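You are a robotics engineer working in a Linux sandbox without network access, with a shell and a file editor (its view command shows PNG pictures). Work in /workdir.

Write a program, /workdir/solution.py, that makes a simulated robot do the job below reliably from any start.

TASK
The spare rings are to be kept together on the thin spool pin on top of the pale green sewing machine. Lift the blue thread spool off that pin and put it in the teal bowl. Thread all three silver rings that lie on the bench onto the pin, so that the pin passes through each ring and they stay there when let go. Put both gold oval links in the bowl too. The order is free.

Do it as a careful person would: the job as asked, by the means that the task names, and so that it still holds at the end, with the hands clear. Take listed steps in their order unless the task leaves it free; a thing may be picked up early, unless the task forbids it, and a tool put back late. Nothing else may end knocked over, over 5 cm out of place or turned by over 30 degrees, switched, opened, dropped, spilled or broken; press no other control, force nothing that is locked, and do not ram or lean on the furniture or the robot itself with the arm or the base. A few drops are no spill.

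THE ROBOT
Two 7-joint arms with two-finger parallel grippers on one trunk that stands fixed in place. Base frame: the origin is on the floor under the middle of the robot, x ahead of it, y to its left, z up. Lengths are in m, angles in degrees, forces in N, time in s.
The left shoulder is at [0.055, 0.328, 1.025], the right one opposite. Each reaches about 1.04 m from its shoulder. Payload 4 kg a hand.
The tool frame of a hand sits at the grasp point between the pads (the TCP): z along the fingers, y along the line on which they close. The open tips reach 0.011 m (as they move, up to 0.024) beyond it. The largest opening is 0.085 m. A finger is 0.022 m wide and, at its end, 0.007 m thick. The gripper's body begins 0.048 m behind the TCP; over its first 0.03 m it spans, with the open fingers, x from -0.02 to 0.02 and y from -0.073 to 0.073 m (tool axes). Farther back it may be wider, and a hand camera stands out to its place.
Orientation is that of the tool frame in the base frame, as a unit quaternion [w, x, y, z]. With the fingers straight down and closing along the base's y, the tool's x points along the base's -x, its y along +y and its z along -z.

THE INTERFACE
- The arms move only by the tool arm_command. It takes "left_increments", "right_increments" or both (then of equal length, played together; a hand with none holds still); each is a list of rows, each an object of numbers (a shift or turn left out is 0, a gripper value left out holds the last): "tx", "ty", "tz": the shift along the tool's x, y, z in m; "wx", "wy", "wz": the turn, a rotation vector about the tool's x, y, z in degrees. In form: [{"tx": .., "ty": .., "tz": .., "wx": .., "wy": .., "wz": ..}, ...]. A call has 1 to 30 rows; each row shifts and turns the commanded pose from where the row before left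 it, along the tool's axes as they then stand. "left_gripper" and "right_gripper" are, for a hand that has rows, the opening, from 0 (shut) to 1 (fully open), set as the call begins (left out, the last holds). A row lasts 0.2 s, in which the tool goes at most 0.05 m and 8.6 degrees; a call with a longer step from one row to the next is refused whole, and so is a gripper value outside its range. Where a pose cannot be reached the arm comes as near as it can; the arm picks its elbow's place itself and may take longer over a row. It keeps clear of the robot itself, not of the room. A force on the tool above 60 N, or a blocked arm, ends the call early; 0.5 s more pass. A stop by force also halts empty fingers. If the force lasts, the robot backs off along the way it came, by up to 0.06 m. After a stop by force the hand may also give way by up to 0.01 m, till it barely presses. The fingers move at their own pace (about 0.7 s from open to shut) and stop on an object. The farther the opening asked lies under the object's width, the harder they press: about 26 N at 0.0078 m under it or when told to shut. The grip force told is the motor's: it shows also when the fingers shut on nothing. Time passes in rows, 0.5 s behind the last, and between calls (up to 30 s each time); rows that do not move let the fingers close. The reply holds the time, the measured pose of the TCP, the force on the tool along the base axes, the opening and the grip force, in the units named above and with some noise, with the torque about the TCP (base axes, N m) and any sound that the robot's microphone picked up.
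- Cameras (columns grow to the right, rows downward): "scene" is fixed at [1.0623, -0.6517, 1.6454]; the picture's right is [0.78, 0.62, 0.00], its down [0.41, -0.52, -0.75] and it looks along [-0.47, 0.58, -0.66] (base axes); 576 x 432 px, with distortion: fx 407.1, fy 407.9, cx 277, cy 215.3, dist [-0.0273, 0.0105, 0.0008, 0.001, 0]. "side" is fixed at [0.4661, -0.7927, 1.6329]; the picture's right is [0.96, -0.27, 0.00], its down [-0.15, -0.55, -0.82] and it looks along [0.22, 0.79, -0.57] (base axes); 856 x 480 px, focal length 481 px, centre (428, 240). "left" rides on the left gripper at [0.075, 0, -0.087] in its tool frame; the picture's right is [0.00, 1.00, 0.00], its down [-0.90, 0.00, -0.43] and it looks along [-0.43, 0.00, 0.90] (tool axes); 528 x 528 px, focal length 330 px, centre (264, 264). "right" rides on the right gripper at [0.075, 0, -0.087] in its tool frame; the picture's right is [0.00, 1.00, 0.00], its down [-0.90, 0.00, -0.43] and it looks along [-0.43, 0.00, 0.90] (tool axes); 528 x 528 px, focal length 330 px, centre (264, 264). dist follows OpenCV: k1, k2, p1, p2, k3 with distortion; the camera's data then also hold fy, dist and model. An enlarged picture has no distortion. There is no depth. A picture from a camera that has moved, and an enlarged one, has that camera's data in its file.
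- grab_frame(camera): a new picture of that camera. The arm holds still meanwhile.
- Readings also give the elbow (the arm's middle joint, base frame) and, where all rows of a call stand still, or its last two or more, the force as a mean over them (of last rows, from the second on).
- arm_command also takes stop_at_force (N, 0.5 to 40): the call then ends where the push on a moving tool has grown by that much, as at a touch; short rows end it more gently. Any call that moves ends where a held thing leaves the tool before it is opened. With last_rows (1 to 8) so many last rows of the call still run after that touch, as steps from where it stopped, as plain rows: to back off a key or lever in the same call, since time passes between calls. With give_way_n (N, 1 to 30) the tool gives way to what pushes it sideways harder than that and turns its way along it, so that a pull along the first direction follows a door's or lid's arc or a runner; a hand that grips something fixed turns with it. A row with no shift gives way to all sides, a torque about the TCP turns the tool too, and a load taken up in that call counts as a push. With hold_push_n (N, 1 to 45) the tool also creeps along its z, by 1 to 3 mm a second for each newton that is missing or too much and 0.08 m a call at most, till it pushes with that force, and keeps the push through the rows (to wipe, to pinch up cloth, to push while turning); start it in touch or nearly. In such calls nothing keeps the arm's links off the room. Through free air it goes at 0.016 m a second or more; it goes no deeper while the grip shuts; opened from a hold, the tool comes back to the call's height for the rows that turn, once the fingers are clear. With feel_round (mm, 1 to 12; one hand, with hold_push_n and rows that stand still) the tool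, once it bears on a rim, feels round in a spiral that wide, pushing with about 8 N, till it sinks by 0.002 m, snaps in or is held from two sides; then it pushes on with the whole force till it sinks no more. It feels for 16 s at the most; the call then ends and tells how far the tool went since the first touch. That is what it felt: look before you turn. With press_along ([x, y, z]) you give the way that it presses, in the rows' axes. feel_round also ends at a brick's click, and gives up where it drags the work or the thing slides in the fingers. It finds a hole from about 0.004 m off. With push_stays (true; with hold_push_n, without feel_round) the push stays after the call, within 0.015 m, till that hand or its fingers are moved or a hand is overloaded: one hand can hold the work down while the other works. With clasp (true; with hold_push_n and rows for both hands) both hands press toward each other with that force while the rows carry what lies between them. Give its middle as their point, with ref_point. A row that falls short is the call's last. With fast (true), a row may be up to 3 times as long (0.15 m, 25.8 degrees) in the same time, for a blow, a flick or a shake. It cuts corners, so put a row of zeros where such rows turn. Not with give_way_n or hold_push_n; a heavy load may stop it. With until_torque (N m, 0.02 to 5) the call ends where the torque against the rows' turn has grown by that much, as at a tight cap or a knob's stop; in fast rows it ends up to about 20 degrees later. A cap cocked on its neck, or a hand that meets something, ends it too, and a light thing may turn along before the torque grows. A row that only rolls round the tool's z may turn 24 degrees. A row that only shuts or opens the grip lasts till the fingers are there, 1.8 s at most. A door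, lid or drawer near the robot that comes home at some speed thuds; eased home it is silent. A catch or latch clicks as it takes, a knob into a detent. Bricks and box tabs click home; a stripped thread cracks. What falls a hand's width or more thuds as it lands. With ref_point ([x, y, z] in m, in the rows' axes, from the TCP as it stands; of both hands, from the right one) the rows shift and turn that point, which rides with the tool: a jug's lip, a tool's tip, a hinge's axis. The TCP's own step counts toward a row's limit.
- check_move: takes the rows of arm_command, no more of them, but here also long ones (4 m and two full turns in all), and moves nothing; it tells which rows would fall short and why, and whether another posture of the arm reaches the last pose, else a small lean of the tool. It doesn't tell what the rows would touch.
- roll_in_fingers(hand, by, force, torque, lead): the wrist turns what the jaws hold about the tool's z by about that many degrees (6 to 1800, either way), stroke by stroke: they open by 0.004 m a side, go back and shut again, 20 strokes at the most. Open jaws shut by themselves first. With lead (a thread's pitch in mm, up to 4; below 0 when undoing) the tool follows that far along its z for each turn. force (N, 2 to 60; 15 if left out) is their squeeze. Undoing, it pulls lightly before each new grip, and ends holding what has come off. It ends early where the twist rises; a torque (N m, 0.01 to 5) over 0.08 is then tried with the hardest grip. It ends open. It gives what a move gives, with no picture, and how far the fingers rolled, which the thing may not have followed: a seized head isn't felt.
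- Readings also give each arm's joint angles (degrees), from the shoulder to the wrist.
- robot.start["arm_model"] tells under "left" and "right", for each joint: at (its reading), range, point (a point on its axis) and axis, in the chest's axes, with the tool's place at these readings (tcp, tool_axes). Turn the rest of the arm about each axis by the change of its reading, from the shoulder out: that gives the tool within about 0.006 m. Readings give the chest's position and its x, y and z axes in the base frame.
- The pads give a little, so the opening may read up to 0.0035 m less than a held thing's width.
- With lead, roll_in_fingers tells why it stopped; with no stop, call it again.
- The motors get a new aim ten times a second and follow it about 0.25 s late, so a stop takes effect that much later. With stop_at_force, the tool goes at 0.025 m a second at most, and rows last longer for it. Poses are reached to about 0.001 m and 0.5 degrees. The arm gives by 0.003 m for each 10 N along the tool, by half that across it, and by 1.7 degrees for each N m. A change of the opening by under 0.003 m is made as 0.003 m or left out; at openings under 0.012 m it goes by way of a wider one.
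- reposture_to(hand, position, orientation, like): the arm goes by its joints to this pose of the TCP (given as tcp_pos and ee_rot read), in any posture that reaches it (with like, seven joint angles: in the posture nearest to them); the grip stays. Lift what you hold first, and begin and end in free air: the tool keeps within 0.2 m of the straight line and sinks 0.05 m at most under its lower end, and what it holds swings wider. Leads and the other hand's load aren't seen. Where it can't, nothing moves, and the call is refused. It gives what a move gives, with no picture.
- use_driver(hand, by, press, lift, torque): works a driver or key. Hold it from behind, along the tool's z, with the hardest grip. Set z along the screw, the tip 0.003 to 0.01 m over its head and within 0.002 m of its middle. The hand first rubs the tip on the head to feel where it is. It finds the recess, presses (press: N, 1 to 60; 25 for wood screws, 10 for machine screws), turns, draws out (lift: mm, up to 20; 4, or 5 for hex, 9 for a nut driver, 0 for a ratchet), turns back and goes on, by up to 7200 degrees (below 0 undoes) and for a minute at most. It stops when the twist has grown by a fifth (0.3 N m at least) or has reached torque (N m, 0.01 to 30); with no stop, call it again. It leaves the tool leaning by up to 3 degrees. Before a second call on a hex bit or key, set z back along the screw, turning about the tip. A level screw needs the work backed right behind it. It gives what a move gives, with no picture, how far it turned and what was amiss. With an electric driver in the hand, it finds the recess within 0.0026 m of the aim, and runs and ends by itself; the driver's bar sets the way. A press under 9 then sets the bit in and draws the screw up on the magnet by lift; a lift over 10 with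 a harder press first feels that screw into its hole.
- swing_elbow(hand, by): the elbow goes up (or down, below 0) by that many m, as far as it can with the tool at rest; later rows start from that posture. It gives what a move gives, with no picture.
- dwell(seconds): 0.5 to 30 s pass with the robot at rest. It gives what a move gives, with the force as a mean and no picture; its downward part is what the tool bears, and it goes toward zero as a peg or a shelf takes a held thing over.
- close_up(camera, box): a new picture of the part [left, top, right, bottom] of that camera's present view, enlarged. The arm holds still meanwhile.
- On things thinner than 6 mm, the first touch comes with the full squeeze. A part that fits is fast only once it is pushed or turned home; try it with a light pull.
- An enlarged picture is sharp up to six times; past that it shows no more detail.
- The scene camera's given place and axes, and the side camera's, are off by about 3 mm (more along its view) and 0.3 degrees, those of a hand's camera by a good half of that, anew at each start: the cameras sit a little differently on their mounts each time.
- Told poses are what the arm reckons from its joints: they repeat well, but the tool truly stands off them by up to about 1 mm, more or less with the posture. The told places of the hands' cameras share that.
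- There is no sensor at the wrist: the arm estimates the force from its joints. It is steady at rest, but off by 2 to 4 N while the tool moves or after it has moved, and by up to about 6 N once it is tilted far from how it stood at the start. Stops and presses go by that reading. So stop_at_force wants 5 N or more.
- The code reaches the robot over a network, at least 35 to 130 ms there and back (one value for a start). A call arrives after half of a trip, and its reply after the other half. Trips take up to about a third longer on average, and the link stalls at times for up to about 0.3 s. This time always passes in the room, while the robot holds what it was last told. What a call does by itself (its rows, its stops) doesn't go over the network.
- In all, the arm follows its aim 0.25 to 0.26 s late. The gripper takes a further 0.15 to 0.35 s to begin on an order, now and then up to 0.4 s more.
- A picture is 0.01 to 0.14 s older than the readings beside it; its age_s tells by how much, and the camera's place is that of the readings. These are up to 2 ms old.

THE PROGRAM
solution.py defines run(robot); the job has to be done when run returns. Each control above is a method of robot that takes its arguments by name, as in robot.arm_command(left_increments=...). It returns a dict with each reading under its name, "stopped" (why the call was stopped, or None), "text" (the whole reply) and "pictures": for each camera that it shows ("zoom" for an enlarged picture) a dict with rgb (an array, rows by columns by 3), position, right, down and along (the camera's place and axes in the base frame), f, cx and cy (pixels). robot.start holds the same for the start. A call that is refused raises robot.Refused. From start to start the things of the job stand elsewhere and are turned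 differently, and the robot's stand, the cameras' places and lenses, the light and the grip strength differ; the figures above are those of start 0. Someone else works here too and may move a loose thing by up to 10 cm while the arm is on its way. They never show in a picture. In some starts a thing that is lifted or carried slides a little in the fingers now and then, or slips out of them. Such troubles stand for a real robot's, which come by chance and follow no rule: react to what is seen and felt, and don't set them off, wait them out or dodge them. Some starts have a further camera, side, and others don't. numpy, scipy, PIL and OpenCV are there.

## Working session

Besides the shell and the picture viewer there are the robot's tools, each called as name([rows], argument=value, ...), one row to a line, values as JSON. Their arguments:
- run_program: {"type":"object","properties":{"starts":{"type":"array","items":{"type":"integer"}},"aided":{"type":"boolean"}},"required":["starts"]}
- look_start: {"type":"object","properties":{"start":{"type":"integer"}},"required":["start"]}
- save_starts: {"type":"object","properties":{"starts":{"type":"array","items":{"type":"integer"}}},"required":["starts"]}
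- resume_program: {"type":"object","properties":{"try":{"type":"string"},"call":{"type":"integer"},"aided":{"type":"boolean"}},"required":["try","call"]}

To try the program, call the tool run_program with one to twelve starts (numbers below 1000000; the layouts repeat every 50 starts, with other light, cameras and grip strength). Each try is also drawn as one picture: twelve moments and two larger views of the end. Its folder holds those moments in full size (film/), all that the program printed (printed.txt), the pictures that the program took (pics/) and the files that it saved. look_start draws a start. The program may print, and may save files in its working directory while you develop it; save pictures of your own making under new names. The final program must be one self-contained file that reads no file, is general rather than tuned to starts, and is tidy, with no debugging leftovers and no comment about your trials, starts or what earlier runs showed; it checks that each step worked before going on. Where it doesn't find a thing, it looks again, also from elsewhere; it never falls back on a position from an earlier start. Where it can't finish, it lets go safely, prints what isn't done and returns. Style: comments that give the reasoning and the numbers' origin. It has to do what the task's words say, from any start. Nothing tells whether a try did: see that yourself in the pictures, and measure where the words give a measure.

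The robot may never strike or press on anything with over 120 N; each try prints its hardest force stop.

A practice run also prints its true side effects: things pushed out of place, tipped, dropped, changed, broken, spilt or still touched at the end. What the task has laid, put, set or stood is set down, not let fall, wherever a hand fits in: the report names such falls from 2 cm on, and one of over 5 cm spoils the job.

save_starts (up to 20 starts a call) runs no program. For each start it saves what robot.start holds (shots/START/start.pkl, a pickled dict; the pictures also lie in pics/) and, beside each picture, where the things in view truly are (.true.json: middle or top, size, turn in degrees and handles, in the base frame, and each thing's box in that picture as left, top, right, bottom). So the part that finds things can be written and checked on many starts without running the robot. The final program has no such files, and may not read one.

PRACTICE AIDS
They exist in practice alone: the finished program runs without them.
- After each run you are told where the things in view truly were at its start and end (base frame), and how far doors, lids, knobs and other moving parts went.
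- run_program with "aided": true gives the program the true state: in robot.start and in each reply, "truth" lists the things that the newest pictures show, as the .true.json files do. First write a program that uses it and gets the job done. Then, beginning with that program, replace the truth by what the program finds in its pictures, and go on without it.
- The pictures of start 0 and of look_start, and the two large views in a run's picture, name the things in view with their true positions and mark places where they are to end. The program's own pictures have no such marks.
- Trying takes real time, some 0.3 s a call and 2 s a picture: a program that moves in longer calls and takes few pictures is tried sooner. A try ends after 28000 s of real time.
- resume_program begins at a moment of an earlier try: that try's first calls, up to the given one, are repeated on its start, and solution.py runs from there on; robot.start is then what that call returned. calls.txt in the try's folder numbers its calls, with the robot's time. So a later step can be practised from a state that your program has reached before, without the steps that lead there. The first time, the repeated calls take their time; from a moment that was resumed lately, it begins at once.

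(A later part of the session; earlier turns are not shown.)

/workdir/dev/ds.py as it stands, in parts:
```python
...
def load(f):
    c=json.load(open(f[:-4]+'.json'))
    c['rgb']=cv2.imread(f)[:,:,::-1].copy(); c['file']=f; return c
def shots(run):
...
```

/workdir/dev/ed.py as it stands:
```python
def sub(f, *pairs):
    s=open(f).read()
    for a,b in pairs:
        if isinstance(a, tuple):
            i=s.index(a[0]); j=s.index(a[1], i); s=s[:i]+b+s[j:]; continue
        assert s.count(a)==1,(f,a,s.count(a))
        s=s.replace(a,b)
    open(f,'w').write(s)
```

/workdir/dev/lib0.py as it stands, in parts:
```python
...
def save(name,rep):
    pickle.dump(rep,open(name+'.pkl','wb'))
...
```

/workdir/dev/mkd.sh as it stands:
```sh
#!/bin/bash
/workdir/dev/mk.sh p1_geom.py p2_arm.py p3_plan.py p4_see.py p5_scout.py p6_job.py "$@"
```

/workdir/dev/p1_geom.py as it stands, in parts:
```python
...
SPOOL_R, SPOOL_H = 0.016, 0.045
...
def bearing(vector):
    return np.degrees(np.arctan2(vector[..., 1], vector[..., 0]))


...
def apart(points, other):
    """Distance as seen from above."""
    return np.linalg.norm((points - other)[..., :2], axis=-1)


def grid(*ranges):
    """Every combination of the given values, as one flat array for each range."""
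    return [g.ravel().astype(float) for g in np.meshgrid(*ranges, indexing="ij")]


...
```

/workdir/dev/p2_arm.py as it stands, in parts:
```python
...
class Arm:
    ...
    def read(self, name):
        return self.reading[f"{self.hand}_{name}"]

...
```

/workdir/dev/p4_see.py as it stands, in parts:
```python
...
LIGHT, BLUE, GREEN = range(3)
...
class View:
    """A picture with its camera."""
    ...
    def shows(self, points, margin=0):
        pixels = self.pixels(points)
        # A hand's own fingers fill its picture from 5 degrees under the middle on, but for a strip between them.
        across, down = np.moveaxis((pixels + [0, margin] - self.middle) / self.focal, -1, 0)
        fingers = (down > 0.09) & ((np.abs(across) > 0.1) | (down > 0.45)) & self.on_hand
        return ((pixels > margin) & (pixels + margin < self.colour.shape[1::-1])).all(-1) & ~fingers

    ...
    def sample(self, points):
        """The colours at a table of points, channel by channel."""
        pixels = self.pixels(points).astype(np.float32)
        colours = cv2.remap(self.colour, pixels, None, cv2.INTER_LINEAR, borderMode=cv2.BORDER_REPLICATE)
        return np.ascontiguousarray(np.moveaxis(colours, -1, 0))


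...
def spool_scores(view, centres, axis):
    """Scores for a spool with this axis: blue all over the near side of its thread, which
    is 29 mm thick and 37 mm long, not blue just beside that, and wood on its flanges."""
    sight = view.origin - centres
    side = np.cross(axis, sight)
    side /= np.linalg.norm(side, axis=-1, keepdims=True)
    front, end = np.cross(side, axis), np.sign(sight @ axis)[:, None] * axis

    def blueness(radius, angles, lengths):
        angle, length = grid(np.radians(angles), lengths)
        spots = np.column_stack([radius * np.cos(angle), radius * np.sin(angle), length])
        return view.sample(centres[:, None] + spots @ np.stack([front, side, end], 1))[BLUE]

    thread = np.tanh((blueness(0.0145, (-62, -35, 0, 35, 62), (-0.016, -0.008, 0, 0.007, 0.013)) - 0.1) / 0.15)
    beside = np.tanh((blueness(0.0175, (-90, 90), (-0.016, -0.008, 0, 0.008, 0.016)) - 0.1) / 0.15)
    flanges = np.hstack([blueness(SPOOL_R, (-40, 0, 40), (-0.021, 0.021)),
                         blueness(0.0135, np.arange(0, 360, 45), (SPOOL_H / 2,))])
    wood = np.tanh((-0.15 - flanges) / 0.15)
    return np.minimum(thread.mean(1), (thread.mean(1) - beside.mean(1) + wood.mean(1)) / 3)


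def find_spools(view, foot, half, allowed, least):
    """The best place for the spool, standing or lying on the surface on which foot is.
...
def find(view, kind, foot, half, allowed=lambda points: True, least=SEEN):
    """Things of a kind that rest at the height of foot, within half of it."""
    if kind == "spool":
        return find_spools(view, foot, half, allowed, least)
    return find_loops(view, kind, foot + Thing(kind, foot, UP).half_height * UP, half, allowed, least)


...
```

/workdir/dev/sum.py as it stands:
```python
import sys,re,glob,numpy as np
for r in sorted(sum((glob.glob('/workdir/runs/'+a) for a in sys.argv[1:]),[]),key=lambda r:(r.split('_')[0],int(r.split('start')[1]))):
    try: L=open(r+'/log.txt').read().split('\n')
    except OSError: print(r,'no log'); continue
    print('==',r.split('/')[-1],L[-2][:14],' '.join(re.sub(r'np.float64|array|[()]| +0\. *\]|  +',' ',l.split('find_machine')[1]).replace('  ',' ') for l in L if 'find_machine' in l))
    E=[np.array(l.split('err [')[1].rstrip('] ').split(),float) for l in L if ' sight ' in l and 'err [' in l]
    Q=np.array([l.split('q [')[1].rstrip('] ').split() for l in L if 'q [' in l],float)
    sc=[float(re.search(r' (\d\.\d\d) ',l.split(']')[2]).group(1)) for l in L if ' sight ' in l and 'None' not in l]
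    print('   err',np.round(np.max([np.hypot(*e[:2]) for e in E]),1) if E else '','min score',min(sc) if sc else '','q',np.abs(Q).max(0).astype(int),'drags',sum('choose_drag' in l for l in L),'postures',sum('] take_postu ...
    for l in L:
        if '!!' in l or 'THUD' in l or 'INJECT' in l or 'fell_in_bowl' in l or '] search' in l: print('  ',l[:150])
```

run_program(starts=[22,23,28,12,4,9], aided=true)

```text
start 22: the program ran to its end; ended at 278 s after 105 calls; force stops 0; side effects: none; picture: runs/022_start22/film.png
truly, at the start (base frame, m): thread spool middle [0.661, 0.59, 1.092], turned -45.0 degrees; bowl middle [0.337, 0.573, 0.831], turned -56.0 degrees; harness ring middle [0.776, 0.47, 0.803], turned -164.0 degrees; spool pin top [0.661, 0.59, 1.07], turned -45.0 degrees; harness ring middle [0.827, 0.402, 0.803], turned -92.0 degrees; harness ring middle [0.588, 0.404, 0.803], turned -38.0 degrees; hook link middle [0.482, 0.384, 0.802], turned 160.0 degrees; hook link middle [0.41, 0.343, 0.802], turned -132.0 degrees; presser foot lifter middle [0.481, 0.78, 0.922], slid to 0.0003 (shut 0.0, open 0.03)
truly, at the end (base frame, m): thread spool middle [0.338, 0.574, 0.835], turned -88.0 degrees; bowl middle [0.337, 0.573, 0.831], turned -56.0 degrees; harness ring middle [0.661, 0.592, 1.085], turned 159.0 degrees; spool pin top [0.661, 0.59, 1.07], turned -45.0 degrees; harness ring middle [0.661, 0.592, 1.079], turned -84.0 degrees; harness ring middle [0.66, 0.591, 1.073], turned 8.0 degrees; hook link middle [0.33, 0.578, 0.811], turned 168.0 degrees; hook link middle [0.336, 0.575, 0.806], turned 149.0 degrees; sewing machine middle [0.59, 0.661, 0.955], turned -45.0 degrees; sewing machine start button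 middle [0.634, 0.528, 0.9], slid to -0.0 (shut 0.0, open 0.003); sewing machine hand wheel middle [0.739, 0.513, 1.02], turned to 0.0 degrees (shut 0.0, open 360.0)
truly, parts that move: presser foot lifter slides from 0 (shut) to 30 (open) mm: 0.3 at the start, 0.3 to 0.3 on the way, 0.3 at the end; sewing machine hand wheel turns from 0 (shut) to 360 (open) degrees: -0 at the start, -0 to -0 on the way, 0 at the end; ribbon drawer slides from 0 (shut) to 340 (open) mm: 0 at the start, 0 to 0 on the way, 0 at the end; sewing machine start button slides from 0 (shut) to 3 (open) mm: -0 at the start, -0 to -0 on the way, -0 at the end; bells drawer slides from 0 (shut) to 120 (open) mm: 0 at the start, 0 to 0 on the way, 0 at the end
Done: spool and links in the bowl, rings on the pin.

start 23: the program ran to its end; ended at 433 s after 170 calls; force stops 0; side effects: harness ring on the floor; picture: runs/022_start23/film.png
truly, at the start (base frame, m): thread spool middle [0.696, 0.555, 1.092], turned -45.0 degrees; bowl middle [0.358, 0.581, 0.831], turned -134.0 degrees; harness ring middle [0.518, 0.545, 0.803], turned 60.0 degrees; spool pin top [0.696, 0.555, 1.07], turned -45.0 degrees; harness ring middle [0.757, 0.378, 0.803], turned -16.0 degrees; harness ring middle [0.641, 0.209, 0.803], turned -28.0 degrees; hook link middle [0.644, 0.438, 0.802], turned 148.0 degrees; hook link middle [0.47, 0.327, 0.802], turned 148.0 degrees; sewing machine start button middle [0.67, 0.493, 0.9], slid to -0.0 (shut 0.0, open 0.003); sewing machine middle [0.626, 0.626, 0.955], turned -45.0 degrees; sewing machine hand wheel middle [0.774, 0.478, 1.02], turned to -0.0 degrees (shut 0.0, open 360.0)
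truly, at the end (base frame, m): thread spool middle [0.361, 0.565, 0.835], turned 34.0 degrees; bowl middle [0.358, 0.581, 0.831], turned -134.0 degrees; harness ring middle [0.694, 0.554, 1.073], turned 10.0 degrees; spool pin top [0.696, 0.555, 1.07], turned -45.0 degrees; harness ring middle [0.696, 0.554, 1.079], turned -40.0 degrees; harness ring middle [0.361, -0.391, 0.003], turned 116.0 degrees; hook link middle [0.356, 0.583, 0.806], turned -75.0 degrees; hook link middle [0.359, 0.578, 0.811], turned -72.0 degrees; presser foot lifter middle [0.516, 0.745, 0.922], slid to 0.0003 (shut 0.0, open 0.03); sewing machine middle [0.626, 0.626, 0.955], turned -45.0 degrees; sewing machine start button middle [0.67, 0.493, 0.9], slid to -0.0 (shut 0.0, open 0.003); sewing machine hand wheel middle [0.774, 0.478, 1.02], turned to -0.0 degrees (shut 0.0, open 360.0)
truly, parts that move: sewing machine start button slides from 0 (shut) to 3 (open) mm: -0 at the start, -0 to -0 on the way, -0 at the end; sewing machine hand wheel turns from 0 (shut) to 360 (open) degrees: -0 at the start, -0 to -0 on the way, -0 at the end; presser foot lifter slides from 0 (shut) to 30 (open) mm: 0.3 at the start, 0.3 to 0.3 on the way, 0.3 at the end; ribbon drawer slides from 0 (shut) to 340 (open) mm: 0 at the start, 0 to 0 on the way, 0 at the end; bells drawer slides from 0 (shut) to 120 (open) mm: 0 at the start, 0 to 0 on the way, 0 at the end
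ring: it slipped out of the fingers
Not done: 1 ring(s) not on the pin

start 28: the program ran to its end; ended at 279 s after 120 calls; force stops 1, the hardest at 60 N; side effects: none; picture: runs/022_start28/film.png
truly, at the start (base frame, m): thread spool middle [0.661, 0.661, 1.092], turned -45.0 degrees; bowl middle [0.32, 0.769, 0.831], turned 133.0 degrees; harness ring middle [0.496, 0.617, 0.803], turned -138.0 degrees; spool pin top [0.661, 0.661, 1.07], turned -45.0 degrees; harness ring middle [0.556, 0.26, 0.803], turned 8.0 degrees; harness ring middle [0.739, 0.418, 0.803], turned -47.0 degrees; hook link middle [0.428, 0.723, 0.802], turned -43.0 degrees; hook link middle [0.55, 0.53, 0.802], turned -147.0 degrees; presser foot lifter middle [0.481, 0.851, 0.922], slid to 0.0003 (shut 0.0, open 0.03)
truly, at the end (base frame, m): thread spool middle [0.318, 0.756, 0.835], turned 17.0 degrees; bowl middle [0.32, 0.769, 0.831], turned 133.0 degrees; harness ring middle [0.66, 0.663, 1.073], turned -103.0 degrees; spool pin top [0.661, 0.661, 1.07], turned -45.0 degrees; harness ring middle [0.663, 0.66, 1.079], turned 82.0 degrees; harness ring middle [0.661, 0.663, 1.085], turned -25.0 degrees; hook link middle [0.319, 0.77, 0.811], turned 84.0 degrees; hook link middle [0.32, 0.769, 0.806], turned -86.0 degrees; sewing machine middle [0.59, 0.732, 0.955], turned -45.0 degrees; presser foot lifter middle [0.481, 0.851, 0.922], slid to 0.0003 (shut 0.0, open 0.03); sewing machine hand wheel middle [0.739, 0.584, 1.02], turned to -0.0 degrees (shut 0.0, open 360.0); sewing machine start button middle [0.634, 0.599, 0.9], slid to -0.0 (shut 0.0, open 0.003)
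truly, parts that move: presser foot lifter slides from 0 (shut) to 30 (open) mm: 0.3 at the start, 0.3 to 0.3 on the way, 0.3 at the end; sewing machine hand wheel turns from 0 (shut) to 360 (open) degrees: -0 at the start, -0 to -0 on the way, -0 at the end; sewing machine start button slides from 0 (shut) to 3 (open) mm: -0 at the start, -0 to -0 on the way, -0 at the end; ribbon drawer slides from 0 (shut) to 340 (open) mm: 0 at the start, 0 to 0 on the way, 0 at the end; bells drawer slides from 0 (shut) to 120 (open) mm: 0 at the start, 0 to 0 on the way, 0 at the end
link: it is not where it was seen
link: the left arm did not get there (stopped in row 11 (left hand): the force on the tool passed its limit at 60 N (the readings are from after the stop); the commanded pose is now the measured one)
Done: spool and links in the bowl, rings on the pin.

start 12: the program ran to its end; ended at 484 s after 168 calls; force stops 0; side effects: none; picture: runs/022_start12/film.png
truly, at the start (base frame, m): thread spool middle [0.885, 0.0, 1.092], turned -90.0 degrees; bowl middle [0.591, 0.331, 0.831], turned -99.0 degrees; harness ring middle [0.637, -0.082, 0.803], turned 115.0 degrees; spool pin top [0.885, 0.0, 1.07], turned -90.0 degrees; harness ring middle [0.835, -0.381, 0.803], turned -11.0 degrees; harness ring middle [0.769, -0.168, 0.803], turned 170.0 degrees; hook link middle [0.539, -0.098, 0.802], turned -30.0 degrees; hook link middle [0.544, 0.162, 0.802], turned -154.0 degrees
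truly, at the end (base frame, m): thread spool middle [0.592, 0.334, 0.828], turned -15.0 degrees; bowl middle [0.591, 0.331, 0.831], turned -99.0 degrees; harness ring middle [0.889, -0.011, 1.073], turned 115.0 degrees; spool pin top [0.885, 0.0, 1.07], turned -90.0 degrees; harness ring middle [0.884, -0.004, 1.085], turned 13.0 degrees; harness ring middle [0.878, 0.002, 1.077], turned 180.0 degrees; hook link middle [0.591, 0.331, 0.806], turned 74.0 degrees; hook link middle [0.593, 0.333, 0.811], turned -104.0 degrees
truly, parts that move: sewing machine start button slides from 0 (shut) to 3 (open) mm: -0 at the start, -0 to -0 on the way, -0 at the end; ribbon drawer slides from 0 (shut) to 340 (open) mm: 0 at the start, 0 to 0 on the way, 0 at the end; presser foot lifter slides from 0 (shut) to 30 (open) mm: 0.3 at the start, 0.3 to 0.3 on the way, 0.3 at the end; sewing machine hand wheel turns from 0 (shut) to 360 (open) degrees: -0 at the start, -0.1 to -0 on the way, -0.1 at the end; bells drawer slides from 0 (shut) to 120 (open) mm: 0 at the start, 0 to 0 on the way, 0 at the end; felt drawer slides from 0 (shut) to 340 (open) mm: 0 at the start, 0 to 0 on the way, 0 at the end
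link: the left arm did not get there (None)
link: it had to be laid down on the way
link: it slipped out of the fingers
link: it slipped out of the fingers
link: it is not where it was seen
Done: spool and links in the bowl, rings on the pin.

start 4: the program ran to its end; ended at 863 s after 313 calls; force stops 0; side effects: none; picture: runs/022_start4/film.png
truly, at the start (base frame, m): thread spool middle [0.885, -0.05, 1.092], turned -90.0 degrees; bowl middle [0.639, 0.256, 0.831], turned 166.0 degrees; harness ring middle [0.81, -0.227, 0.803], turned 21.0 degrees; spool pin top [0.885, -0.05, 1.07], turned -90.0 degrees; harness ring middle [0.73, -0.219, 0.803], turned -170.0 degrees; harness ring middle [0.664, -0.017, 0.803], turned 74.0 degrees; hook link middle [0.595, -0.053, 0.802], turned -51.0 degrees; hook link middle [0.576, 0.03, 0.802], turned -113.0 degrees
truly, at the end (base frame, m): thread spool middle [0.566, 0.221, 0.815], turned -72.0 degrees; bowl middle [0.639, 0.256, 0.831], turned 166.0 degrees; harness ring middle [0.884, -0.051, 1.079], turned 33.0 degrees; spool pin top [0.885, -0.05, 1.07], turned -90.0 degrees; harness ring middle [0.886, -0.052, 1.085], turned -138.0 degrees; harness ring middle [0.883, -0.05, 1.073], turned 65.0 degrees; hook link middle [0.637, 0.255, 0.806], turned 68.0 degrees; hook link middle [0.642, 0.262, 0.811], turned -102.0 degrees
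truly, parts that move: sewing machine start button slides from 0 (shut) to 3 (open) mm: -0 at the start, -0 to -0 on the way, -0 at the end; ribbon drawer slides from 0 (shut) to 340 (open) mm: 0 at the start, 0 to 0 on the way, 0 at the end; presser foot lifter slides from 0 (shut) to 30 (open) mm: 0.3 at the start, 0.3 to 0.3 on the way, 0.3 at the end; sewing machine hand wheel turns from 0 (shut) to 360 (open) degrees: -0 at the start, -0 to -0 on the way, -0 at the end; bells drawer slides from 0 (shut) to 120 (open) mm: 0 at the start, 0 to 0 on the way, 0 at the end
spool: it slipped out of the fingers
spool: it lies otherwise than was thought
spool: the jaws shut to 35 mm and missed it
spool: it lies otherwise than was thought
spool: the jaws shut to 35 mm and missed it
spool: it lies otherwise than was thought
spool: the jaws shut to 35 mm and missed it
spool: it lies otherwise than was thought
spool: the jaws shut to 35 mm and missed it
spool: it lies otherwise than was thought
spool: it lies otherwise than was thought
spool: it lies otherwise than was thought
ring: the jaws shut to 31 mm and missed it
ring: it slipped out of the fingers
ring: it slipped out of the fingers
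spool: the jaws shut to 35 mm and missed it
spool: it lies otherwise than was thought
spool: the jaws shut to 35 mm and missed it
spool: it lies otherwise than was thought
spool: the jaws shut to 35 mm and missed it
spool: it lies otherwise than was thought
spool: the jaws shut to 35 mm and missed it
spool: it lies otherwise than was thought
spool: the jaws shut to 35 mm and missed it
spool: it lies otherwise than was thought
spool: the jaws shut to 35 mm and missed it
spool: no hand can get at it
Not done: 1 spool(s) not in the bowl

start 9: the program ran to its end; ended at 320 s after 121 calls; force stops 0; side effects: none; picture: runs/022_start9/film.png
truly, at the start (base frame, m): thread spool middle [0.885, -0.05, 1.092], turned -90.0 degrees; bowl middle [0.606, 0.256, 0.831], turned -54.0 degrees; harness ring middle [0.741, -0.05, 0.803], turned 13.0 degrees; spool pin top [0.885, -0.05, 1.07], turned -90.0 degrees; harness ring middle [0.815, -0.208, 0.803], turned 7.0 degrees; harness ring middle [0.552, 0.037, 0.803], turned -137.0 degrees; hook link middle [0.586, 0.136, 0.802], turned 179.0 degrees; hook link middle [0.535, -0.102, 0.802], turned -116.0 degrees
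truly, at the end (base frame, m): thread spool middle [0.601, 0.248, 0.826], turned -22.0 degrees; bowl middle [0.606, 0.256, 0.831], turned -54.0 degrees; harness ring middle [0.879, -0.05, 1.073], turned 9.0 degrees; spool pin top [0.885, -0.05, 1.07], turned -90.0 degrees; harness ring middle [0.882, -0.053, 1.085], turned 6.0 degrees; harness ring middle [0.88, -0.051, 1.079], turned -165.0 degrees; hook link middle [0.611, 0.265, 0.806], turned 149.0 degrees; hook link middle [0.604, 0.259, 0.811], turned -102.0 degrees
truly, parts that move: sewing machine start button slides from 0 (shut) to 3 (open) mm: -0 at the start, -0 to -0 on the way, -0 at the end; ribbon drawer slides from 0 (shut) to 340 (open) mm: 0 at the start, 0 to 0 on the way, 0 at the end; presser foot lifter slides from 0 (shut) to 30 (open) mm: 0.3 at the start, 0.3 to 0.3 on the way, 0.3 at the end; sewing machine hand wheel turns from 0 (shut) to 360 (open) degrees: -0 at the start, -0 to -0 on the way, -0 at the end; bells drawer slides from 0 (shut) to 120 (open) mm: 0 at the start, 0 to 0 on the way, 0 at the end
link: it is not where it was seen
link: it slipped out of the fingers
link: it is in the bowl, but may have fallen in instead of being set down
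Done: spool and links in the bowl, rings on the pin.
```

```bash
cd /workdir/dev; python3 sum.py '022*' | cut -c1-170 | awk '!/start4/{ } {print}' | head -90
```

```text
== 022_start4 [862.6 #313]      [ 0.8839, -0.0525, ,  0.7 ,  0.77     [ 0.8941, -0.048 , ,  0.1 ,  0.78 
   err 4.8 min score 0.74 q [113  81  81 127 176 112 176] drags 0 postures 13
   [144.6 #54]    THUD
   [146.1 #55] !! move Lost it slipped out of the fingers [ 0.814  -0.0477  1.1575]
   [146.1 #55] search ('spool', (array([ 0.814 , -0.0477,  1.1575]), False))
   [153.3 #59]  fell_in_bowl False
   [191.4 #72] !! correct Setback it lies otherwise than was thought 
   [206.9 #79] !! lift Lost the jaws shut to 35 mm and missed it [0.5612 0.2219 0.816 ]
   [209.0 #80] search ('spool', (array([0.5612, 0.2219, 0.816 ]), False))
   [222.3 #84] !! correct Setback it lies otherwise than was thought 
   [242.6 #92] !! lift Lost the jaws shut to 35 mm and missed it [0.5616 0.2212 0.816 ]
   [244.9 #93] search ('spool', (array([0.5616, 0.2212, 0.816 ]), False))
   [259.0 #97] !! correct Setback it lies otherwise than was thought 
   [274.7 #104] !! lift Lost the jaws shut to 35 mm and missed it [0.5615 0.2212 0.816 ]
   [276.8 #105] search ('spool', (array([0.5615, 0.2212, 0.816 ]), False))
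   [289.6 #109] !! correct Setback it lies otherwise than was thought 
   [310.9 #117] !! lift Lost the jaws shut to 35 mm and missed it [0.5617 0.2212 0.816 ]
   [313.1 #118] search ('spool', (array([0.5617, 0.2212, 0.816 ]), False))
   [327.3 #124] !! correct Setback it lies otherwise than was thought 
   [345.2 #129] !! correct Setback it lies otherwise than was thought 
   [360.2 #132] !! correct Setback it lies otherwise than was thought 
   [419.1 #164] !! lift Lost the jaws shut to 31 mm and missed it [ 0.7318 -0.217   0.803 ]
   [421.1 #165] search ('ring', (array([ 0.7318, -0.217 ,  0.803 ]), False))
   [440.6 #176] !! move Lost it slipped out of the fingers [ 0.7269 -0.2092  0.8455]
   [458.4 #178] search ('ring', (array([ 0.7269, -0.2092,  0.8455]), True))
   [477.1 #188] !! move Lost it slipped out of the fingers [ 0.726  -0.2162  0.8332]
   [497.4 #191] search ('ring', (array([ 0.726 , -0.2162,  0.8332]), True))
   [573.8 #221] !! lift Lost the jaws shut to 35 mm and missed it [0.5619 0.2216 0.816 ]
   [579.2 #223] search ('spool', (array([0.5619, 0.2216, 0.816 ]), False))
   [595.1 #227] !! correct Setback it lies otherwise than was thought 
   [619.9 #236] !! lift Lost the jaws shut to 35 mm and missed it [0.5616 0.2213 0.816 ]
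   [625.4 #238] search ('spool', (array([0.5616, 0.2213, 0.816 ]), False))
   [641.3 #242] !! correct Setback it lies otherwise than was thought 
   [668.7 #251] !! lift Lost the jaws shut to 35 mm and missed it [0.5618 0.2208 0.816 ]
   [674.1 #253] search ('spool', (array([0.5618, 0.2208, 0.816 ]), False))
   [689.0 #257] !! correct Setback it lies otherwise than was thought 
   [715.1 #266] !! lift Lost the jaws shut to 35 mm and missed it [0.5617 0.221  0.816 ]
   [721.2 #268] search ('spool', (array([0.5617, 0.221 , 0.816 ]), False))
   [736.4 #272] !! correct Setback it lies otherwise than was thought 
   [763.3 #281] !! lift Lost the jaws shut to 35 mm and missed it [0.5617 0.221  0.816 ]
   [769.4 #283] search ('spool', (array([0.5617, 0.221 , 0.816 ]), False))
   [786.1 #289] !! correct Setback it lies otherwise than was thought 
   [815.6 #299] !! lift Lost the jaws shut to 35 mm and missed it [0.5623 0.2196 0.816 ]
   [821.8 #301] search ('spool', (array([0.5623, 0.2196, 0.816 ]), False))
   [828.6 #303] !! put_away Setback no hand can get at it 
== 022_start9 [314.9 #120]      [ 0.8825, -0.0492, ,  -0.0 ,  0.74     [ 0.8905, -0.0487, ,  0.4 ,  0.6 
   err 3.5 min score 0.86 q [106  69  91 125 139 108 167] drags 0 postures 2
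   [ 45.8 #13] search ('link', None)
   [ 59.7 #19] !! correct Lost it is not where it was seen [ 0.5369 -0.1005  0.802 ]
   [ 66.5 #21] search ('link', (array([ 0.5369, -0.1005,  0.802 ]), False))
   [106.1 #35] !! move Lost it slipped out of the fingers [0.6031 0.2579 0.8361]
   [123.7 #39] search ('link', (array([0.6031, 0.2579, 0.8361]), True))
   [139.8 #45]  fell_in_bowl True
== 022_start12 [478.8 #167]      [ 0.883 , -0.0048, ,  0.3 ,  0.73     [ 0.8895, -0.0041, ,  0.3 ,  0.82 
   err 4.5 min score 0.87 q [114  88 101 128 176 109 175] drags 0 postures 7
   [ 95.8 #33] !! move Stuck the left arm did not get there (None) 
   [102.4 #36] !! free_hands Lost it had to be laid down on the way [0.7088 0.0554 0.8026]
   [124.0 #39] search ('link', (array([0.7088, 0.0554, 0.8026]), False))
   [147.8 #49] !! move Lost it slipped out of the fingers [0.5421 0.1584 0.8327]
   [176.3 #53] search ('link', (array([0.5421, 0.1584, 0.8327]), True))
   [204.1 #64] !! move Lost it slipped out of the fingers [0.6699 0.1887 0.8311]
   [208.6 #65] search ('link', (array([0.6699, 0.1887, 0.8311]), True))
   [225.1 #71] !! correct Lost it is not where it was seen [0.6873 0.13   0.802 ]
   [401.8 #132] !! feel Lost it slipped out of the fingers [ 0.8818 -0.0028  1.0732]
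== 022_start22 [271.4 #104]      [0.6612, 0.5945, ,  45.2 ,  0.71     [0.6553, 0.5848, ,  42.4 ,  0.77 
   err 4.5 min score 0.86 q [ 99  63 110 135 174 106 176] drags 0 postures 2
== 022_start23 [429.4 #168]      [0.6933, 0.5584, ,  44.5 ,  0.57     [0.6977, 0.5551, ,  44.8 ,  0.85 
   err 3.7 min score 0.87 q [113  55  97 136 174 112 176] drags 1 postures 7
   [213.7 #84] !! take_posture Stuck the left arm cannot take its posture: it found no way there; nothing moved 
   [240.2 #94]    THUD
   [241.8 #95]    THUD
   [241.8 #95] !! move Lost it slipped out of the fingers [0.6163 0.5005 1.1214]
   [249.6 #97] search ('ring', (array([0.6163, 0.5005, 1.1214]), False))
   [256.5 #101]  fell_in_bowl False
   [348.4 #140] search ('ring', None)
== 022_start28 [275.4 #119]      [0.6527, 0.6686, ,  43.2 ,  0.61     [0.6592, 0.666 , ,  45.2 ,  0.85 
   err 3.2 min score 0.87 q [102  59 110 132 144 109 155] drags 1 postures 3
   [ 36.0 #15] !! correct Lost it is not where it was seen [0.5472 0.5314 0.802 ]
   [ 38.0 #16] search ('link', (array([0.5472, 0.5314, 0.802 ]), False))
   [ 52.8 #24] !! move Stuck the left arm did not get there (stopped in row 11 (left hand): the force on the tool passed its limit at 60 N (the readings 
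   [ 56.9 #26] search ('link', None)
```

```bash
cd /workdir/runs; grep -n -B14 -A6 "60 N" 022_start28/log.txt | cut -c1-230 | head -40; echo; grep -n -B8 -A10 "did not get there" 022_start12/log.txt | cut -c1-260 | head -30
```

```text
34-[ 42.0 #18]  picture left [ 0.519  0.454  1.079 54.668 15.222] gap 0.0850 F [-0.9, -1.1, -1.0] q [  8  15  22  86   5  69 -44]
35-[ 42.0 #18]  see_bowl (False, array([0.3162, 0.7679, 0.8   ]))
36-[ 42.0 #18]  take_in ring [0.776 0.325 0.803] up 0.57 | ring [0.553 0.261 0.803] up 0.86 | spool [0.659 0.666 1.092] up 1.00 | ring [0.737 0.42  0.803] up 0.86 | ring [0.493 0.618 0.803] up 0.87 | link [0.543 0.473 0.802] yaw 3
37-[ 42.0 #18]  search {'link': 0, 'spool': 0, 'ring': 0}
38-[ 42.0 #18] put_away link [0.425 0.724 0.802] yaw 139 0.87
39-[ 42.0 #18]  choose_grasp None
40-[ 42.0 #18]  choose_drag left [ 0.424  0.722  0.826 77.204 32.   ] open 0.000 cost 0.3 [ 0.424  0.642  0.826 77.204 32.   ]
41-[ 42.0 #18]  route [[-0.16, 0.19, 0.92]]
42-[ 45.2 #20]  picture left [ 0.416  0.688  0.92  76.965 31.999] gap 0.0300 F [0.2, -0.2, 0.1] q [ -4  25  37 116  17  20 -56]
43-[ 45.2 #20]  see_bowl (True, array([0.3188, 0.7693, 0.8   ]))
44-[ 45.2 #20]  take_in ring [0.776 0.325 0.803] up 0.57 | ring [0.553 0.261 0.803] up 0.86 | spool [0.659 0.666 1.092] up 1.00 | ring [0.737 0.42  0.803] up 0.86 | ring [0.493 0.618 0.803] up 0.87 | link [0.543 0.473 0.802] yaw 3
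45-[ 45.2 #20]  sight link [0.425 0.724 0.802] yaw 137 0.89 err [-2.8  1.3  0. ]
46-[ 46.8 #21]  set_gap 0.0000 -> 0.0000
47-[ 49.7 #23]  feel 0.0007 left [ 0.424  0.722  0.826 74.735 31.961] gap 0.0000 F [0.4, -0.8, 1.7] q [-14  39  31 116  14   4 -53]
48:[ 52.8 #24]    stopped: stopped in row 11 (left hand): the force on the tool passed its limit at 60 N (the reading
49:[ 52.8 #24] !! move Stuck the left arm did not get there (stopped in row 11 (left hand): the force on the tool passed its limit at 60 N (the readings are from after the stop); the commanded pose is now the measured one) 
50-[ 54.7 #25]  route [[-0.18, 0.14, 1.2]]
51-[ 56.9 #26] search ('link', None)
52-[ 56.9 #26]  route [[-0.25, 0.05, 1.08]]
53-[ 59.8 #28]  picture left [ 0.448  0.523  1.079 26.487 15.135] gap 0.0850 F [-0.5, -0.1, 1.9] q [ 1  6 31 97 -4 63  5]
54-[ 59.8 #28]  see_bowl (False, array([0.3188, 0.7693, 0.8   ]))
55-[ 59.8 #28]  take_in ring [0.776 0.325 0.803] up 0.57 | spool [0.659 0.666 1.092] up 1.00 | ring [0.737 0.419 0.803] up 0.86 | ring [0.554 0.26  0.803] up 0.86 | ring [0.493 0.617 0.803] up 0.87 | link [0.421 0.647 0.802] yaw 1

45-[ 81.8 #26]  sight link [ 0.536 -0.1    0.802] yaw 150 0.88 err [-3.5 -1.6  0. ]
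46-[ 84.5 #28]  picture left [  0.525  -0.094   0.839 -30.643  40.046] gap 0.0410 F [2.0, 1.5, 2.8] q [ 74  46  40 109  59 -15 -86]
47-[ 84.5 #28]  see_bowl (False, array([0.5884, 0.3318, 0.8   ]))
48-[ 84.5 #28]  take_in link [0.542 0.162 0.802] yaw 26 0.87 | ring [ 0.836 -0.387  0.803] up 0.82 | spool [ 0.889 -0.004  1.092] up 1.00 | ring [ 0.771 -0.17   0.803] up 0.84 | ring [ 0.637 -0.082  0.803] up 0.87 | link [ 0.535 -0.1    0.802] yaw 150 0.90
49-[ 84.5 #28]  sight link [ 0.535 -0.1    0.802] yaw 150 0.90 err [-4.2 -1.7 -0. ]
50-[ 86.4 #29]  feel 0.0003 left [  0.529  -0.097   0.824 -30.161  40.021] gap 0.0410 F [0.4, 0.2, 5.0] q [ 74  48  40 108  57 -16 -85]
51-[ 88.3 #30]  set_gap 0.0150 -> 0.0241
52-[ 89.5 #31]  route [[-0.22, 0.1, 0.86], [-0.22, 0.2, 0.86], [-0.33, 0.24, 0.92]]
53:[ 95.8 #33] !! move Stuck the left arm did not get there (None) 
54-[ 95.8 #33]  route [[-0.19, 0.06, 0.86]]
55-[101.2 #35]  feel 0.0010 left [  0.702   0.058   0.826 -23.079  43.791] gap 0.0241 F [1.3, 1.0, 5.2] q [  64   88   95  101   54  -73 -116]
56-[102.4 #36]  set_gap 0.0341 -> 0.0346
57-[102.4 #36] !! free_hands Lost it had to be laid down on the way [0.7088 0.0554 0.8026]
58-[104.4 #37]  route [[-0.46, 0.65, 1.2]]
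59-[109.1 #38] take_posture left [ 0.431  0.638  1.202 39.801 11.784] gap 0.0346 F [-1.9, -0.1, -1.1] q [   4   36  101   62  131 -109 -146]
60-[124.0 #39]  take_posture left [ 0.428  0.638  1.2   40.242 12.17 ] gap 0.0346 F [0.7, 1.4, -0.6] q [-39  15   1  62   0  91   0]
61-[124.0 #39] search ('link', (array([0.7088, 0.0554, 0.8026]), False))
62-[124.0 #39]  route [[-0.35, 0.25, 0.98]]
63-[130.0 #41]  picture left [  0.538   0.244   0.98  -50.173  45.025] gap 0.0853 F [1.0, 2.6, 2.1] q [-33  20 -24 117 -60  36 109]
```

```bash
cd /workdir/runs; grep -n "" 022_start4/log.txt | sed -n '/ 15[0-9]\.[0-9] #59/,/#9[0-2]\]/p' | grep -v "see_bowl\|route\|take_in" | cut -c1-200 | head -40; cat ../dev/mont.py | head -20; ls 022_start4/pics | sed -n 15,40p | tr '\n' ' '; sed -n 22,27p 022_start28/calls.txt | cut -c1-400
```

```text
import sys
from PIL import Image, ImageDraw
out,cols=sys.argv[1],int(sys.argv[2]); fs=sys.argv[3:]
sc=1
if fs[0].startswith('s='): sc=float(fs[0][2:]); fs=fs[1:]
ims=[Image.open(f).convert('RGB') for f in fs]
ims=[i.resize((int(i.width*sc),int(i.height*sc)),Image.LANCZOS) for i in ims] if sc!=1 else ims
w=max(i.width for i in ims);h=max(i.height for i in ims)
W=Image.new('RGB',(w*cols,h*((len(ims)+cols-1)//cols)))
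D=ImageDraw.Draw(W)
for i,im in enumerate(ims):
    W.paste(im,(w*(i%cols),h*(i//cols))); D.text((w*(i%cols)+3,h*(i//cols)+3),fs[i][-38:],fill='red')
W.save(out)
018_right.json 018_right.png 024_left.json 024_left.png 026_left.json 026_left.png 033_left.json 033_left.png 039_left.json 039_left.png 045_right.json 045_right.png 047_right.json 047_right.png 053_right.json 053_right.png 059_right.json 059_right.png 063_left.json 063_left.png 065_left.json 065_left.png 074_left.json 074_left.png 076_left.json 076_left.png 22 48.4 s arm_command
23 49.7 s arm_command
24 52.8 s arm_command
25 54.7 s arm_command
26 56.9 s arm_command
27 59.8 s arm_command
```

```bash
cd /workdir/runs; awk '{t=$0; sub(/^\[ */,"",t); t+=0} t>150 && t<245' 022_start4/log.txt | grep -v "see_bowl\|route\|take_in" | cut -c1-170; ls 022_start4/pics/*.png | sed -n 17,30p | tr '\n' ' '
```

```text
[150.1 #57]  picture left [ 0.636 -0.098  1.181  3.492 45.073] gap 0.0851 F [-1.9, 0.3, 1.6] q [ 51  38   0  45  37  72 -58]
[153.3 #59]  picture left [  0.636   0.001   1.081 -29.75   30.095] gap 0.0851 F [-2.2, -0.9, 2.5] q [ 18  30 -21  70  16  52 -10]
[153.3 #59]  fell_in_bowl False
[156.0 #61]  picture left [  0.536   0.102   0.981 -25.915  45.028] gap 0.0851 F [-1.5, 0.3, 1.6] q [ 29  14   4 125  25  -4 -25]
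[158.9 #63]  picture left [ 0.636  0.002  1.18  10.36  44.869] gap 0.0851 F [-0.7, 1.9, 1.4] q [ 62  30  32  62  19  62 -53]
[164.8 #64] take_posture left [ 0.429  0.638  1.201 39.725 12.126] gap 0.0851 F [-2.0, 0.4, 0.0] q [ -4  19  58  63 -21  94  16]
[168.9 #65]  take_posture left [ 0.428  0.638  1.2   40.21  11.692] gap 0.0851 F [-0.2, 0.2, -0.4] q [-38  15   3  62  -1  92   1]
[172.4 #67]  picture right [ 0.837 -0.398  0.978 35.27  44.664] gap 0.0851 F [-1.4, -1.5, 0.2] q [-17  51   2  56 -48  53  76]
[180.1 #70]  picture left [  0.534   0.3     1.079 -43.193  45.03 ] gap 0.0851 F [-1.4, 1.1, 2.6] q [-30   8 -10 109 -51  52  92]
[180.1 #70]  search {'link': 2, 'spool': 0, 'ring': 0}
[180.1 #70] put_away spool [0.566 0.224 0.816] yaw 24 0.79
[180.1 #70]  choose_grasp left [ 0.563  0.223  0.831 24.    16.   ] open 0.048 cost 2.7 
[191.4 #72]  picture left [ 0.547  0.216  0.934 24.149 16.239] gap 0.0485 F [-1.8, 1.2, -0.2] q [ 37  25  24 100   1  44 -41]
[191.4 #72]  sight spool [0.562 0.221 0.816] yaw 108 0.79 err [-3.6 -0.5  0. ]
[191.4 #72] !! correct Setback it lies otherwise than was thought 
[191.4 #72] put_away spool [0.562 0.221 0.816] yaw 108 0.79
[191.4 #72]  choose_grasp left [ 0.56   0.221  0.831 18.    16.   ] open 0.061 cost 4.4 
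[199.3 #74]  picture left [ 0.541  0.215  0.933 18.251 16.191] gap 0.0611 F [-1.0, -0.5, 2.0] q [ 35  24  22 102   1  42 -35]
[199.3 #74]  sight spool [0.563 0.223 0.816] yaw 108 0.79 err [-3.2  1.  -0. ]
[200.8 #76]  picture left [ 0.553  0.221  0.877 18.399 16.11 ] gap 0.0611 F [-1.9, 1.1, 2.0] q [ 32  30  20 105  -1  33 -33]
[200.8 #76]  sight spool [0.561 0.222 0.816] yaw 108 0.79 err [-4.8 -0.1  0. ]
[204.3 #77]  feel -0.0002 left [ 0.558  0.221  0.829 17.529 16.154] gap 0.0611 F [-0.5, 1.9, 1.6] q [ 30  35  17 107  -3  26 -32]
[205.7 #78]  set_gap 0.0350 -> 0.0352
[206.9 #79]  set_gap 0.0610 -> 0.0611
[206.9 #79] !! lift Lost the jaws shut to 35 mm and missed it [0.5612 0.2219 0.816 ]
[209.0 #80] search ('spool', (array([0.5612, 0.2219, 0.816 ]), False))
[214.2 #82]  picture left [ 0.434  0.102  0.979  8.305 45.03 ] gap 0.0851 F [-1.3, 1.9, 3.4] q [ 101   17   52  127   57   30 -108]
[214.2 #82]  search {'link': 2, 'spool': 0, 'ring': 0}
[214.2 #82] put_away spool [0.566 0.223 0.816] yaw 24 0.75
[214.2 #82]  choose_grasp left [ 0.563  0.221  0.83  29.    20.   ] open 0.048 cost 4.7 
[222.3 #84]  picture left [ 0.542  0.21   0.93  28.656 19.92 ] gap 0.0485 F [-0.6, 0.3, 0.7] q [ 42  25  26 103   6  40 -52]
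[222.3 #84]  sight spool [0.565 0.22  0.816] yaw 108 0.75 err [-0.7 -0.6  1. ]
[222.3 #84] !! correct Setback it lies otherwise than was thought 
[225.8 #85] put_away spool [0.565 0.22  0.816] yaw 108 0.75
[225.8 #85]  choose_grasp left [ 0.563  0.22   0.831 18.    16.   ] open 0.061 cost 6.4 
[235.3 #87]  picture left [ 0.544  0.213  0.931 17.792 15.958] gap 0.0611 F [-2.0, 1.4, 0.1] q [ 37  25  24 102  -2  42 -32]
[235.3 #87]  sight spool [0.563 0.222 0.816] yaw 108 0.75 err [-3.4  1.2  1. ]
[236.9 #89]  picture left [ 0.551  0.219  0.876 17.773 16.053] gap 0.0611 F [0.0, 1.7, 0.6] q [ 34  30  22 105  -4  33 -30]
[236.9 #89]  sight spool [0.562 0.221 0.816] yaw 108 0.75 err [-4.4  0.2  1. ]
[240.1 #90]  feel 0.0003 left [ 0.559  0.22   0.829 17.773 16.053] gap 0.0611 F [-1.5, -1.0, 0.5] q [ 31  36  20 106  -6  26 -29]
[241.4 #91]  set_gap 0.0350 -> 0.0352
[242.6 #92]  set_gap 0.0610 -> 0.0611
[242.6 #92] !! lift Lost the jaws shut to 35 mm and missed it [0.5616 0.2212 0.816 ]
[244.9 #93] search ('spool', (array([0.5616, 0.2212, 0.816 ]), False))
022_start4/pics/063_left.png 022_start4/pics/065_left.png 022_start4/pics/074_left.png 022_start4/pics/076_left.png 022_start4/pics/079_left.png 022_start4/pics/081_left.png 022_start4/pics/086_right.png 022_start4/pics/090_left.png 022_start4/pics/093_left.png 022_start4/pics/095_left.png 022_start4/pics/097_left.png 022_start4/pics/104_left.png 022_start4/pics/107_left.png 022_start4/pics/111_left.png 
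```

```bash
cd /workdir/runs/022_start4; python3 - <<'EOF'
import json,glob,numpy as np
from PIL import Image
S=json.load(open('shots.json'))
F=sorted(f for f in glob.glob('pics/*.png') if not f.startswith('pics/000'))
print(len(S),len(F))
ims=[]
for i,(s,f) in enumerate(zip(S,F)):
    T=[t for t in s['truth'] if t['name']=='thread spool']
    if T and T[0]['centre'][2]<0.85 and len(ims)<4 and s['tag'] in('tour','sight'):
        print(i,f,s['tag'],{k:v for k,v in T[0].items() if k not in('name',)})
        j=json.load(open(f[:-4]+'.json'))
        l=(np.array(T[0]['centre'])-j['position'])@np.array([j['right'],j['down'],j['along']]).T
        x,y=l[:2]/l[2]*j['f']+[j['cx'],j['cy']]
        ims.append(Image.open(f).crop((x-70,y-70,x+70,y+70)).resize((350,350),Image.LANCZOS))
W=Image.new('RGB',(350*len(ims),350))
for i,im in enumerate(ims): W.paste(im,(350*i,0))
W.save('/tmp/sp.png')
EOF
```

```text
88 88Traceback (most recent call last):
    fh = fp.fileno()
         ^^^^^^^^^
AttributeError: '_idat' object has no attribute 'fileno'

During handling of the above exception, another exception occurred:

Traceback (most recent call last):
  File "<stdin>", line 17, in <module>
ValueError: cannot write empty image
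```

View /tmp/sp.png

```text
The path /tmp/sp.png does not exist. Please provide a valid path.
```

```bash
cd /workdir/runs/022_start4; python3 - <<'EOF'
import json,glob,numpy as np
from PIL import Image
S=json.load(open('shots.json'))
F=sorted(f for f in glob.glob('pics/*.png') if not f.startswith('pics/000'))
for i in range(20,27): print(i,F[i],S[i]['tag'],[(t['centre'],t.get('yaw')) for t in S[i]['truth'] if t['name']=='thread spool'])
ims=[]
for f in ['pics/090_left.png','pics/093_left.png','pics/095_left.png','pics/097_left.png']:
    j=json.load(open(f[:-4]+'.json'))
    l=(np.array([0.566,0.221,0.815])-j['position'])@np.array([j['right'],j['down'],j['along']]).T
    x,y=l[:2]/l[2]*330+264; print(f,x,y,l[2])
    ims.append(Image.open(f).crop((x-80,y-80,x+80,y+80)).resize((350,350),Image.LANCZOS))
W=Image.new('RGB',(350*len(ims),350))
for i,im in enumerate(ims): W.paste(im,(350*i,0))
W.save('/tmp/sp.png')
EOF
```

```text
20 pics/093_left.png g [([0.566, 0.222, 0.816], -71.0)]
21 pics/095_left.png g [([0.566, 0.222, 0.816], -71.0)]
22 pics/097_left.png g [([0.566, 0.222, 0.816], -71.0)]
23 pics/104_left.png g [([0.566, 0.221, 0.815], -72.0)]
24 pics/107_left.png g [([0.566, 0.221, 0.815], -72.0)]
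25 pics/111_left.png g [([0.566, 0.221, 0.815], -72.0)]
26 pics/113_left.png g [([0.566, 0.221, 0.815], -72.0)]
pics/090_left.png 297.12072422697634 302.91059644605394 0.38568903
pics/093_left.png 269.8397584765443 253.35812941550353 0.22498850000000006
pics/095_left.png 268.532653175521 245.31209823411382 0.22337169000000015
pics/097_left.png 272.9480238940393 280.7637461098907 0.1703069100000001
```

View /tmp/sp.png

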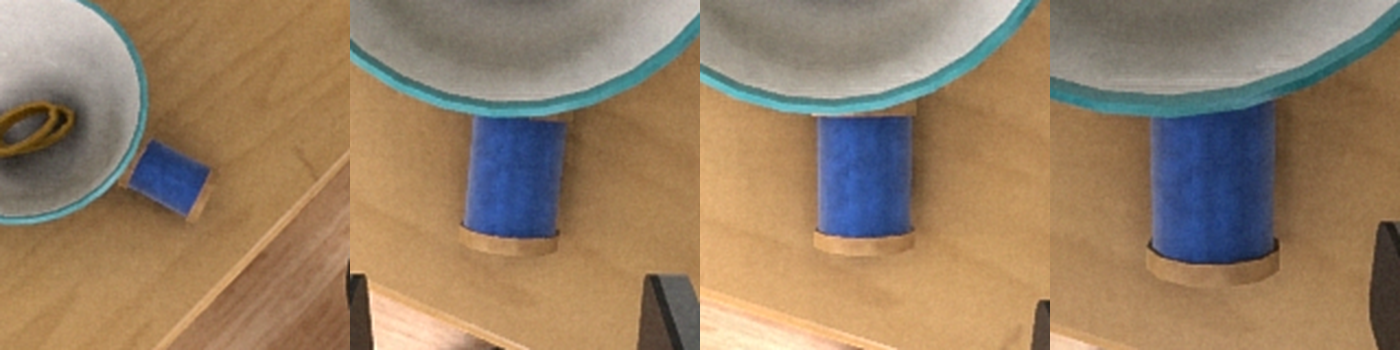

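```bash
cd /workdir/dev; cat > t_spool2.py <<'EOF'
import sys,json,glob,time
from PIL import Image
exec(open('/workdir/dev/p1_geom.py').read()+open('/workdir/dev/p4_see.py').read())
np.set_printoptions(precision=1,suppress=True,linewidth=160)
def load(f):
    j=json.load(open(f[:-4]+'.json')); j['rgb']=np.array(Image.open(f).convert('RGB')); return View(j,True)
for r in sys.argv[1:]:
  for r in sorted(glob.glob('/workdir/runs/'+r)):
    try: S=json.load(open(r+'/shots.json'))
    except OSError: continue
    F=sorted(f for f in glob.glob(r+'/pics/*.png') if '/000' not in f)
    if len(S)!=len(F): continue
    out={'pin':[],'bench':[],'bowl':[]}; bowl=None
    for s,f in zip(S,F):
        for t in s['truth']:
            if t['name']=='bowl': bowl=np.array(t['centre'])
        T=[t for t in s['truth'] if t['name']=='thread spool']
        if not T or s['camera'] not in('left','right'): continue
        c=np.array(T[0]['centre']); v=load(f); d=np.linalg.norm(c-v.origin)
        if d>0.45 or not v.shows(c,25): continue
        if abs(c[2]-1.092)<.002: k,foot,least='pin',1.07,0.2
        elif c[2]<0.84 and apart(c,bowl)<0.04:
            k,foot,least='bowl',0.807,0.1
            if d>0.26: continue
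        elif c[2]<0.825: k,foot,least='bench',0.8,0.2
        else: continue
        x=find(v,'spool',np.array([*c[:2],foot]),0.025,least=least)
        out[k].append('%s:%.2f/%.0fmm'%('up' if x[0].upright else '%d'%round(bearing(x[0].axis)),x[0].score,1000*apart(x[0].centre,c)) if x else 'none')
    print(r[-11:],' | '.join(k+' '+' '.join(v[:int(22 if k=='bench' else 3)]) for k,v in out.items() if v),flush=True)
EOF
python3 t_spool2.py '022_start4' '022_start9' '022_start12' '022_start2*' '015*'
python3 - <<'EOF'
import sys; sys.path.insert(0,'/workdir/dev')
from ed import sub
sub('p4_see.py',
(('    def blueness(radius, angles, lengths):','    wood = np.tanh'),
'''    def blueness(radius, angles, lengths):
        angle, length = grid(np.radians(angles), lengths)
        spots = np.column_stack([radius * np.cos(angle), radius * np.sin(angle), length])
        return view.sample(centres[:, None] + spots @ np.stack([front, side, end], 1))[BLUE]

    # The whole length must be blue, or a spool that lies crosswise would fit as well.
    # The near flange stands out by 1.5 mm and hides a strip of it.
    slope = np.median(np.abs(sight @ axis) / (sight * front).sum(-1))
    lengths = (-0.017, -0.008, 0, 0.007, 0.017 - min(0.0015 * slope, 0.006))
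    thread = np.tanh((blueness(0.0145, (-62, -35, 0, 35, 62), lengths) - 0.1) / 0.15)
    beside = np.tanh((blueness(0.0168, (-90, 90), (-0.016, -0.008, 0, 0.008, 0.016)) - 0.1) / 0.15)
    flanges = np.hstack([blueness(SPOOL_R, (-40, 0, 40), (-0.021, 0.021)),
                         blueness(0.0135, np.arange(0, 360, 45), (SPOOL_H / 2,))])
'''))
EOF
echo; python3 t_spool2.py '022_start4' '022_start9' '022_start12' '022_start2*' '015*'
```

```text
/022_start4 pin up:0.85/3mm up:0.81/3mm up:0.81/2mm | bench 24:0.79/2mm 108:0.60/4mm 108:0.60/4mm 108:0.60/5mm 24:0.75/2mm 108:0.60/1mm 108:0.60/4mm 108:0.60/5mm 24:0.76/2mm 108:0.60/3mm 108:0.60/4mm 108:0.60/5mm 24:0.77/2mm 108:0.60/1mm 108:0.60/3mm 108:0.60/5mm 24:0.76/2mm 24:0.76/2mm 108:0.60/1mm 24:0.61/1mm 108:0.60/1mm 108:0.60/3mm
/022_start9 pin up:0.77/3mm up:0.85/2mm up:0.83/2mm | bowl 60:0.62/4mm
022_start12 pin up:0.85/2mm up:0.83/2mm up:0.82/4mm | bowl 72:0.83/4mm
022_start22 pin up:0.86/1mm up:0.89/2mm up:0.90/1mm | bowl up:0.92/3mm
022_start23 pin up:0.86/1mm up:0.88/1mm up:0.88/1mm | bowl up:0.90/4mm
022_start28 pin up:0.86/2mm up:0.86/1mm up:0.89/2mm | bowl up:0.91/2mm
/015_start5 pin up:0.82/2mm up:0.78/1mm up:0.80/2mm | bowl 12:0.69/1mm
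/015_start9 pin up:0.83/3mm up:0.80/3mm up:0.83/3mm | bowl 168:0.73/1mm

/022_start4 pin up:0.78/2mm up:0.81/3mm up:0.81/2mm | bench 108:0.57/10mm up:0.52/16mm up:0.52/20mm up:0.58/23mm up:0.54/16mm up:0.53/14mm up:0.53/16mm up:0.56/27mm 24:0.55/2mm up:0.52/14mm up:0.52/20mm up:0.58/23mm 24:0.55/2mm up:0.54/21mm 108:0.52/7mm up:0.59/23mm 24:0.55/2mm up:0.57/13mm 108:0.57/8mm 108:0.53/6mm up:0.55/14mm 108:0.53/6mm
/022_start9 pin up:0.77/3mm up:0.85/2mm up:0.83/2mm | bowl 60:0.50/10mm
022_start12 pin up:0.82/2mm up:0.83/2mm up:0.82/4mm | bowl 72:0.80/4mm
022_start22 pin up:0.86/1mm up:0.89/2mm up:0.90/1mm | bowl up:0.92/3mm
022_start23 pin up:0.86/1mm up:0.88/1mm up:0.88/1mm | bowl up:0.90/4mm
022_start28 pin up:0.86/2mm up:0.86/1mm up:0.89/2mm | bowl up:0.91/2mm
/015_start5 pin up:0.82/2mm up:0.78/1mm up:0.80/2mm | bowl up:0.45/22mm
/015_start9 pin up:0.83/3mm up:0.80/3mm up:0.83/3mm | bowl 168:0.52/0mm
```

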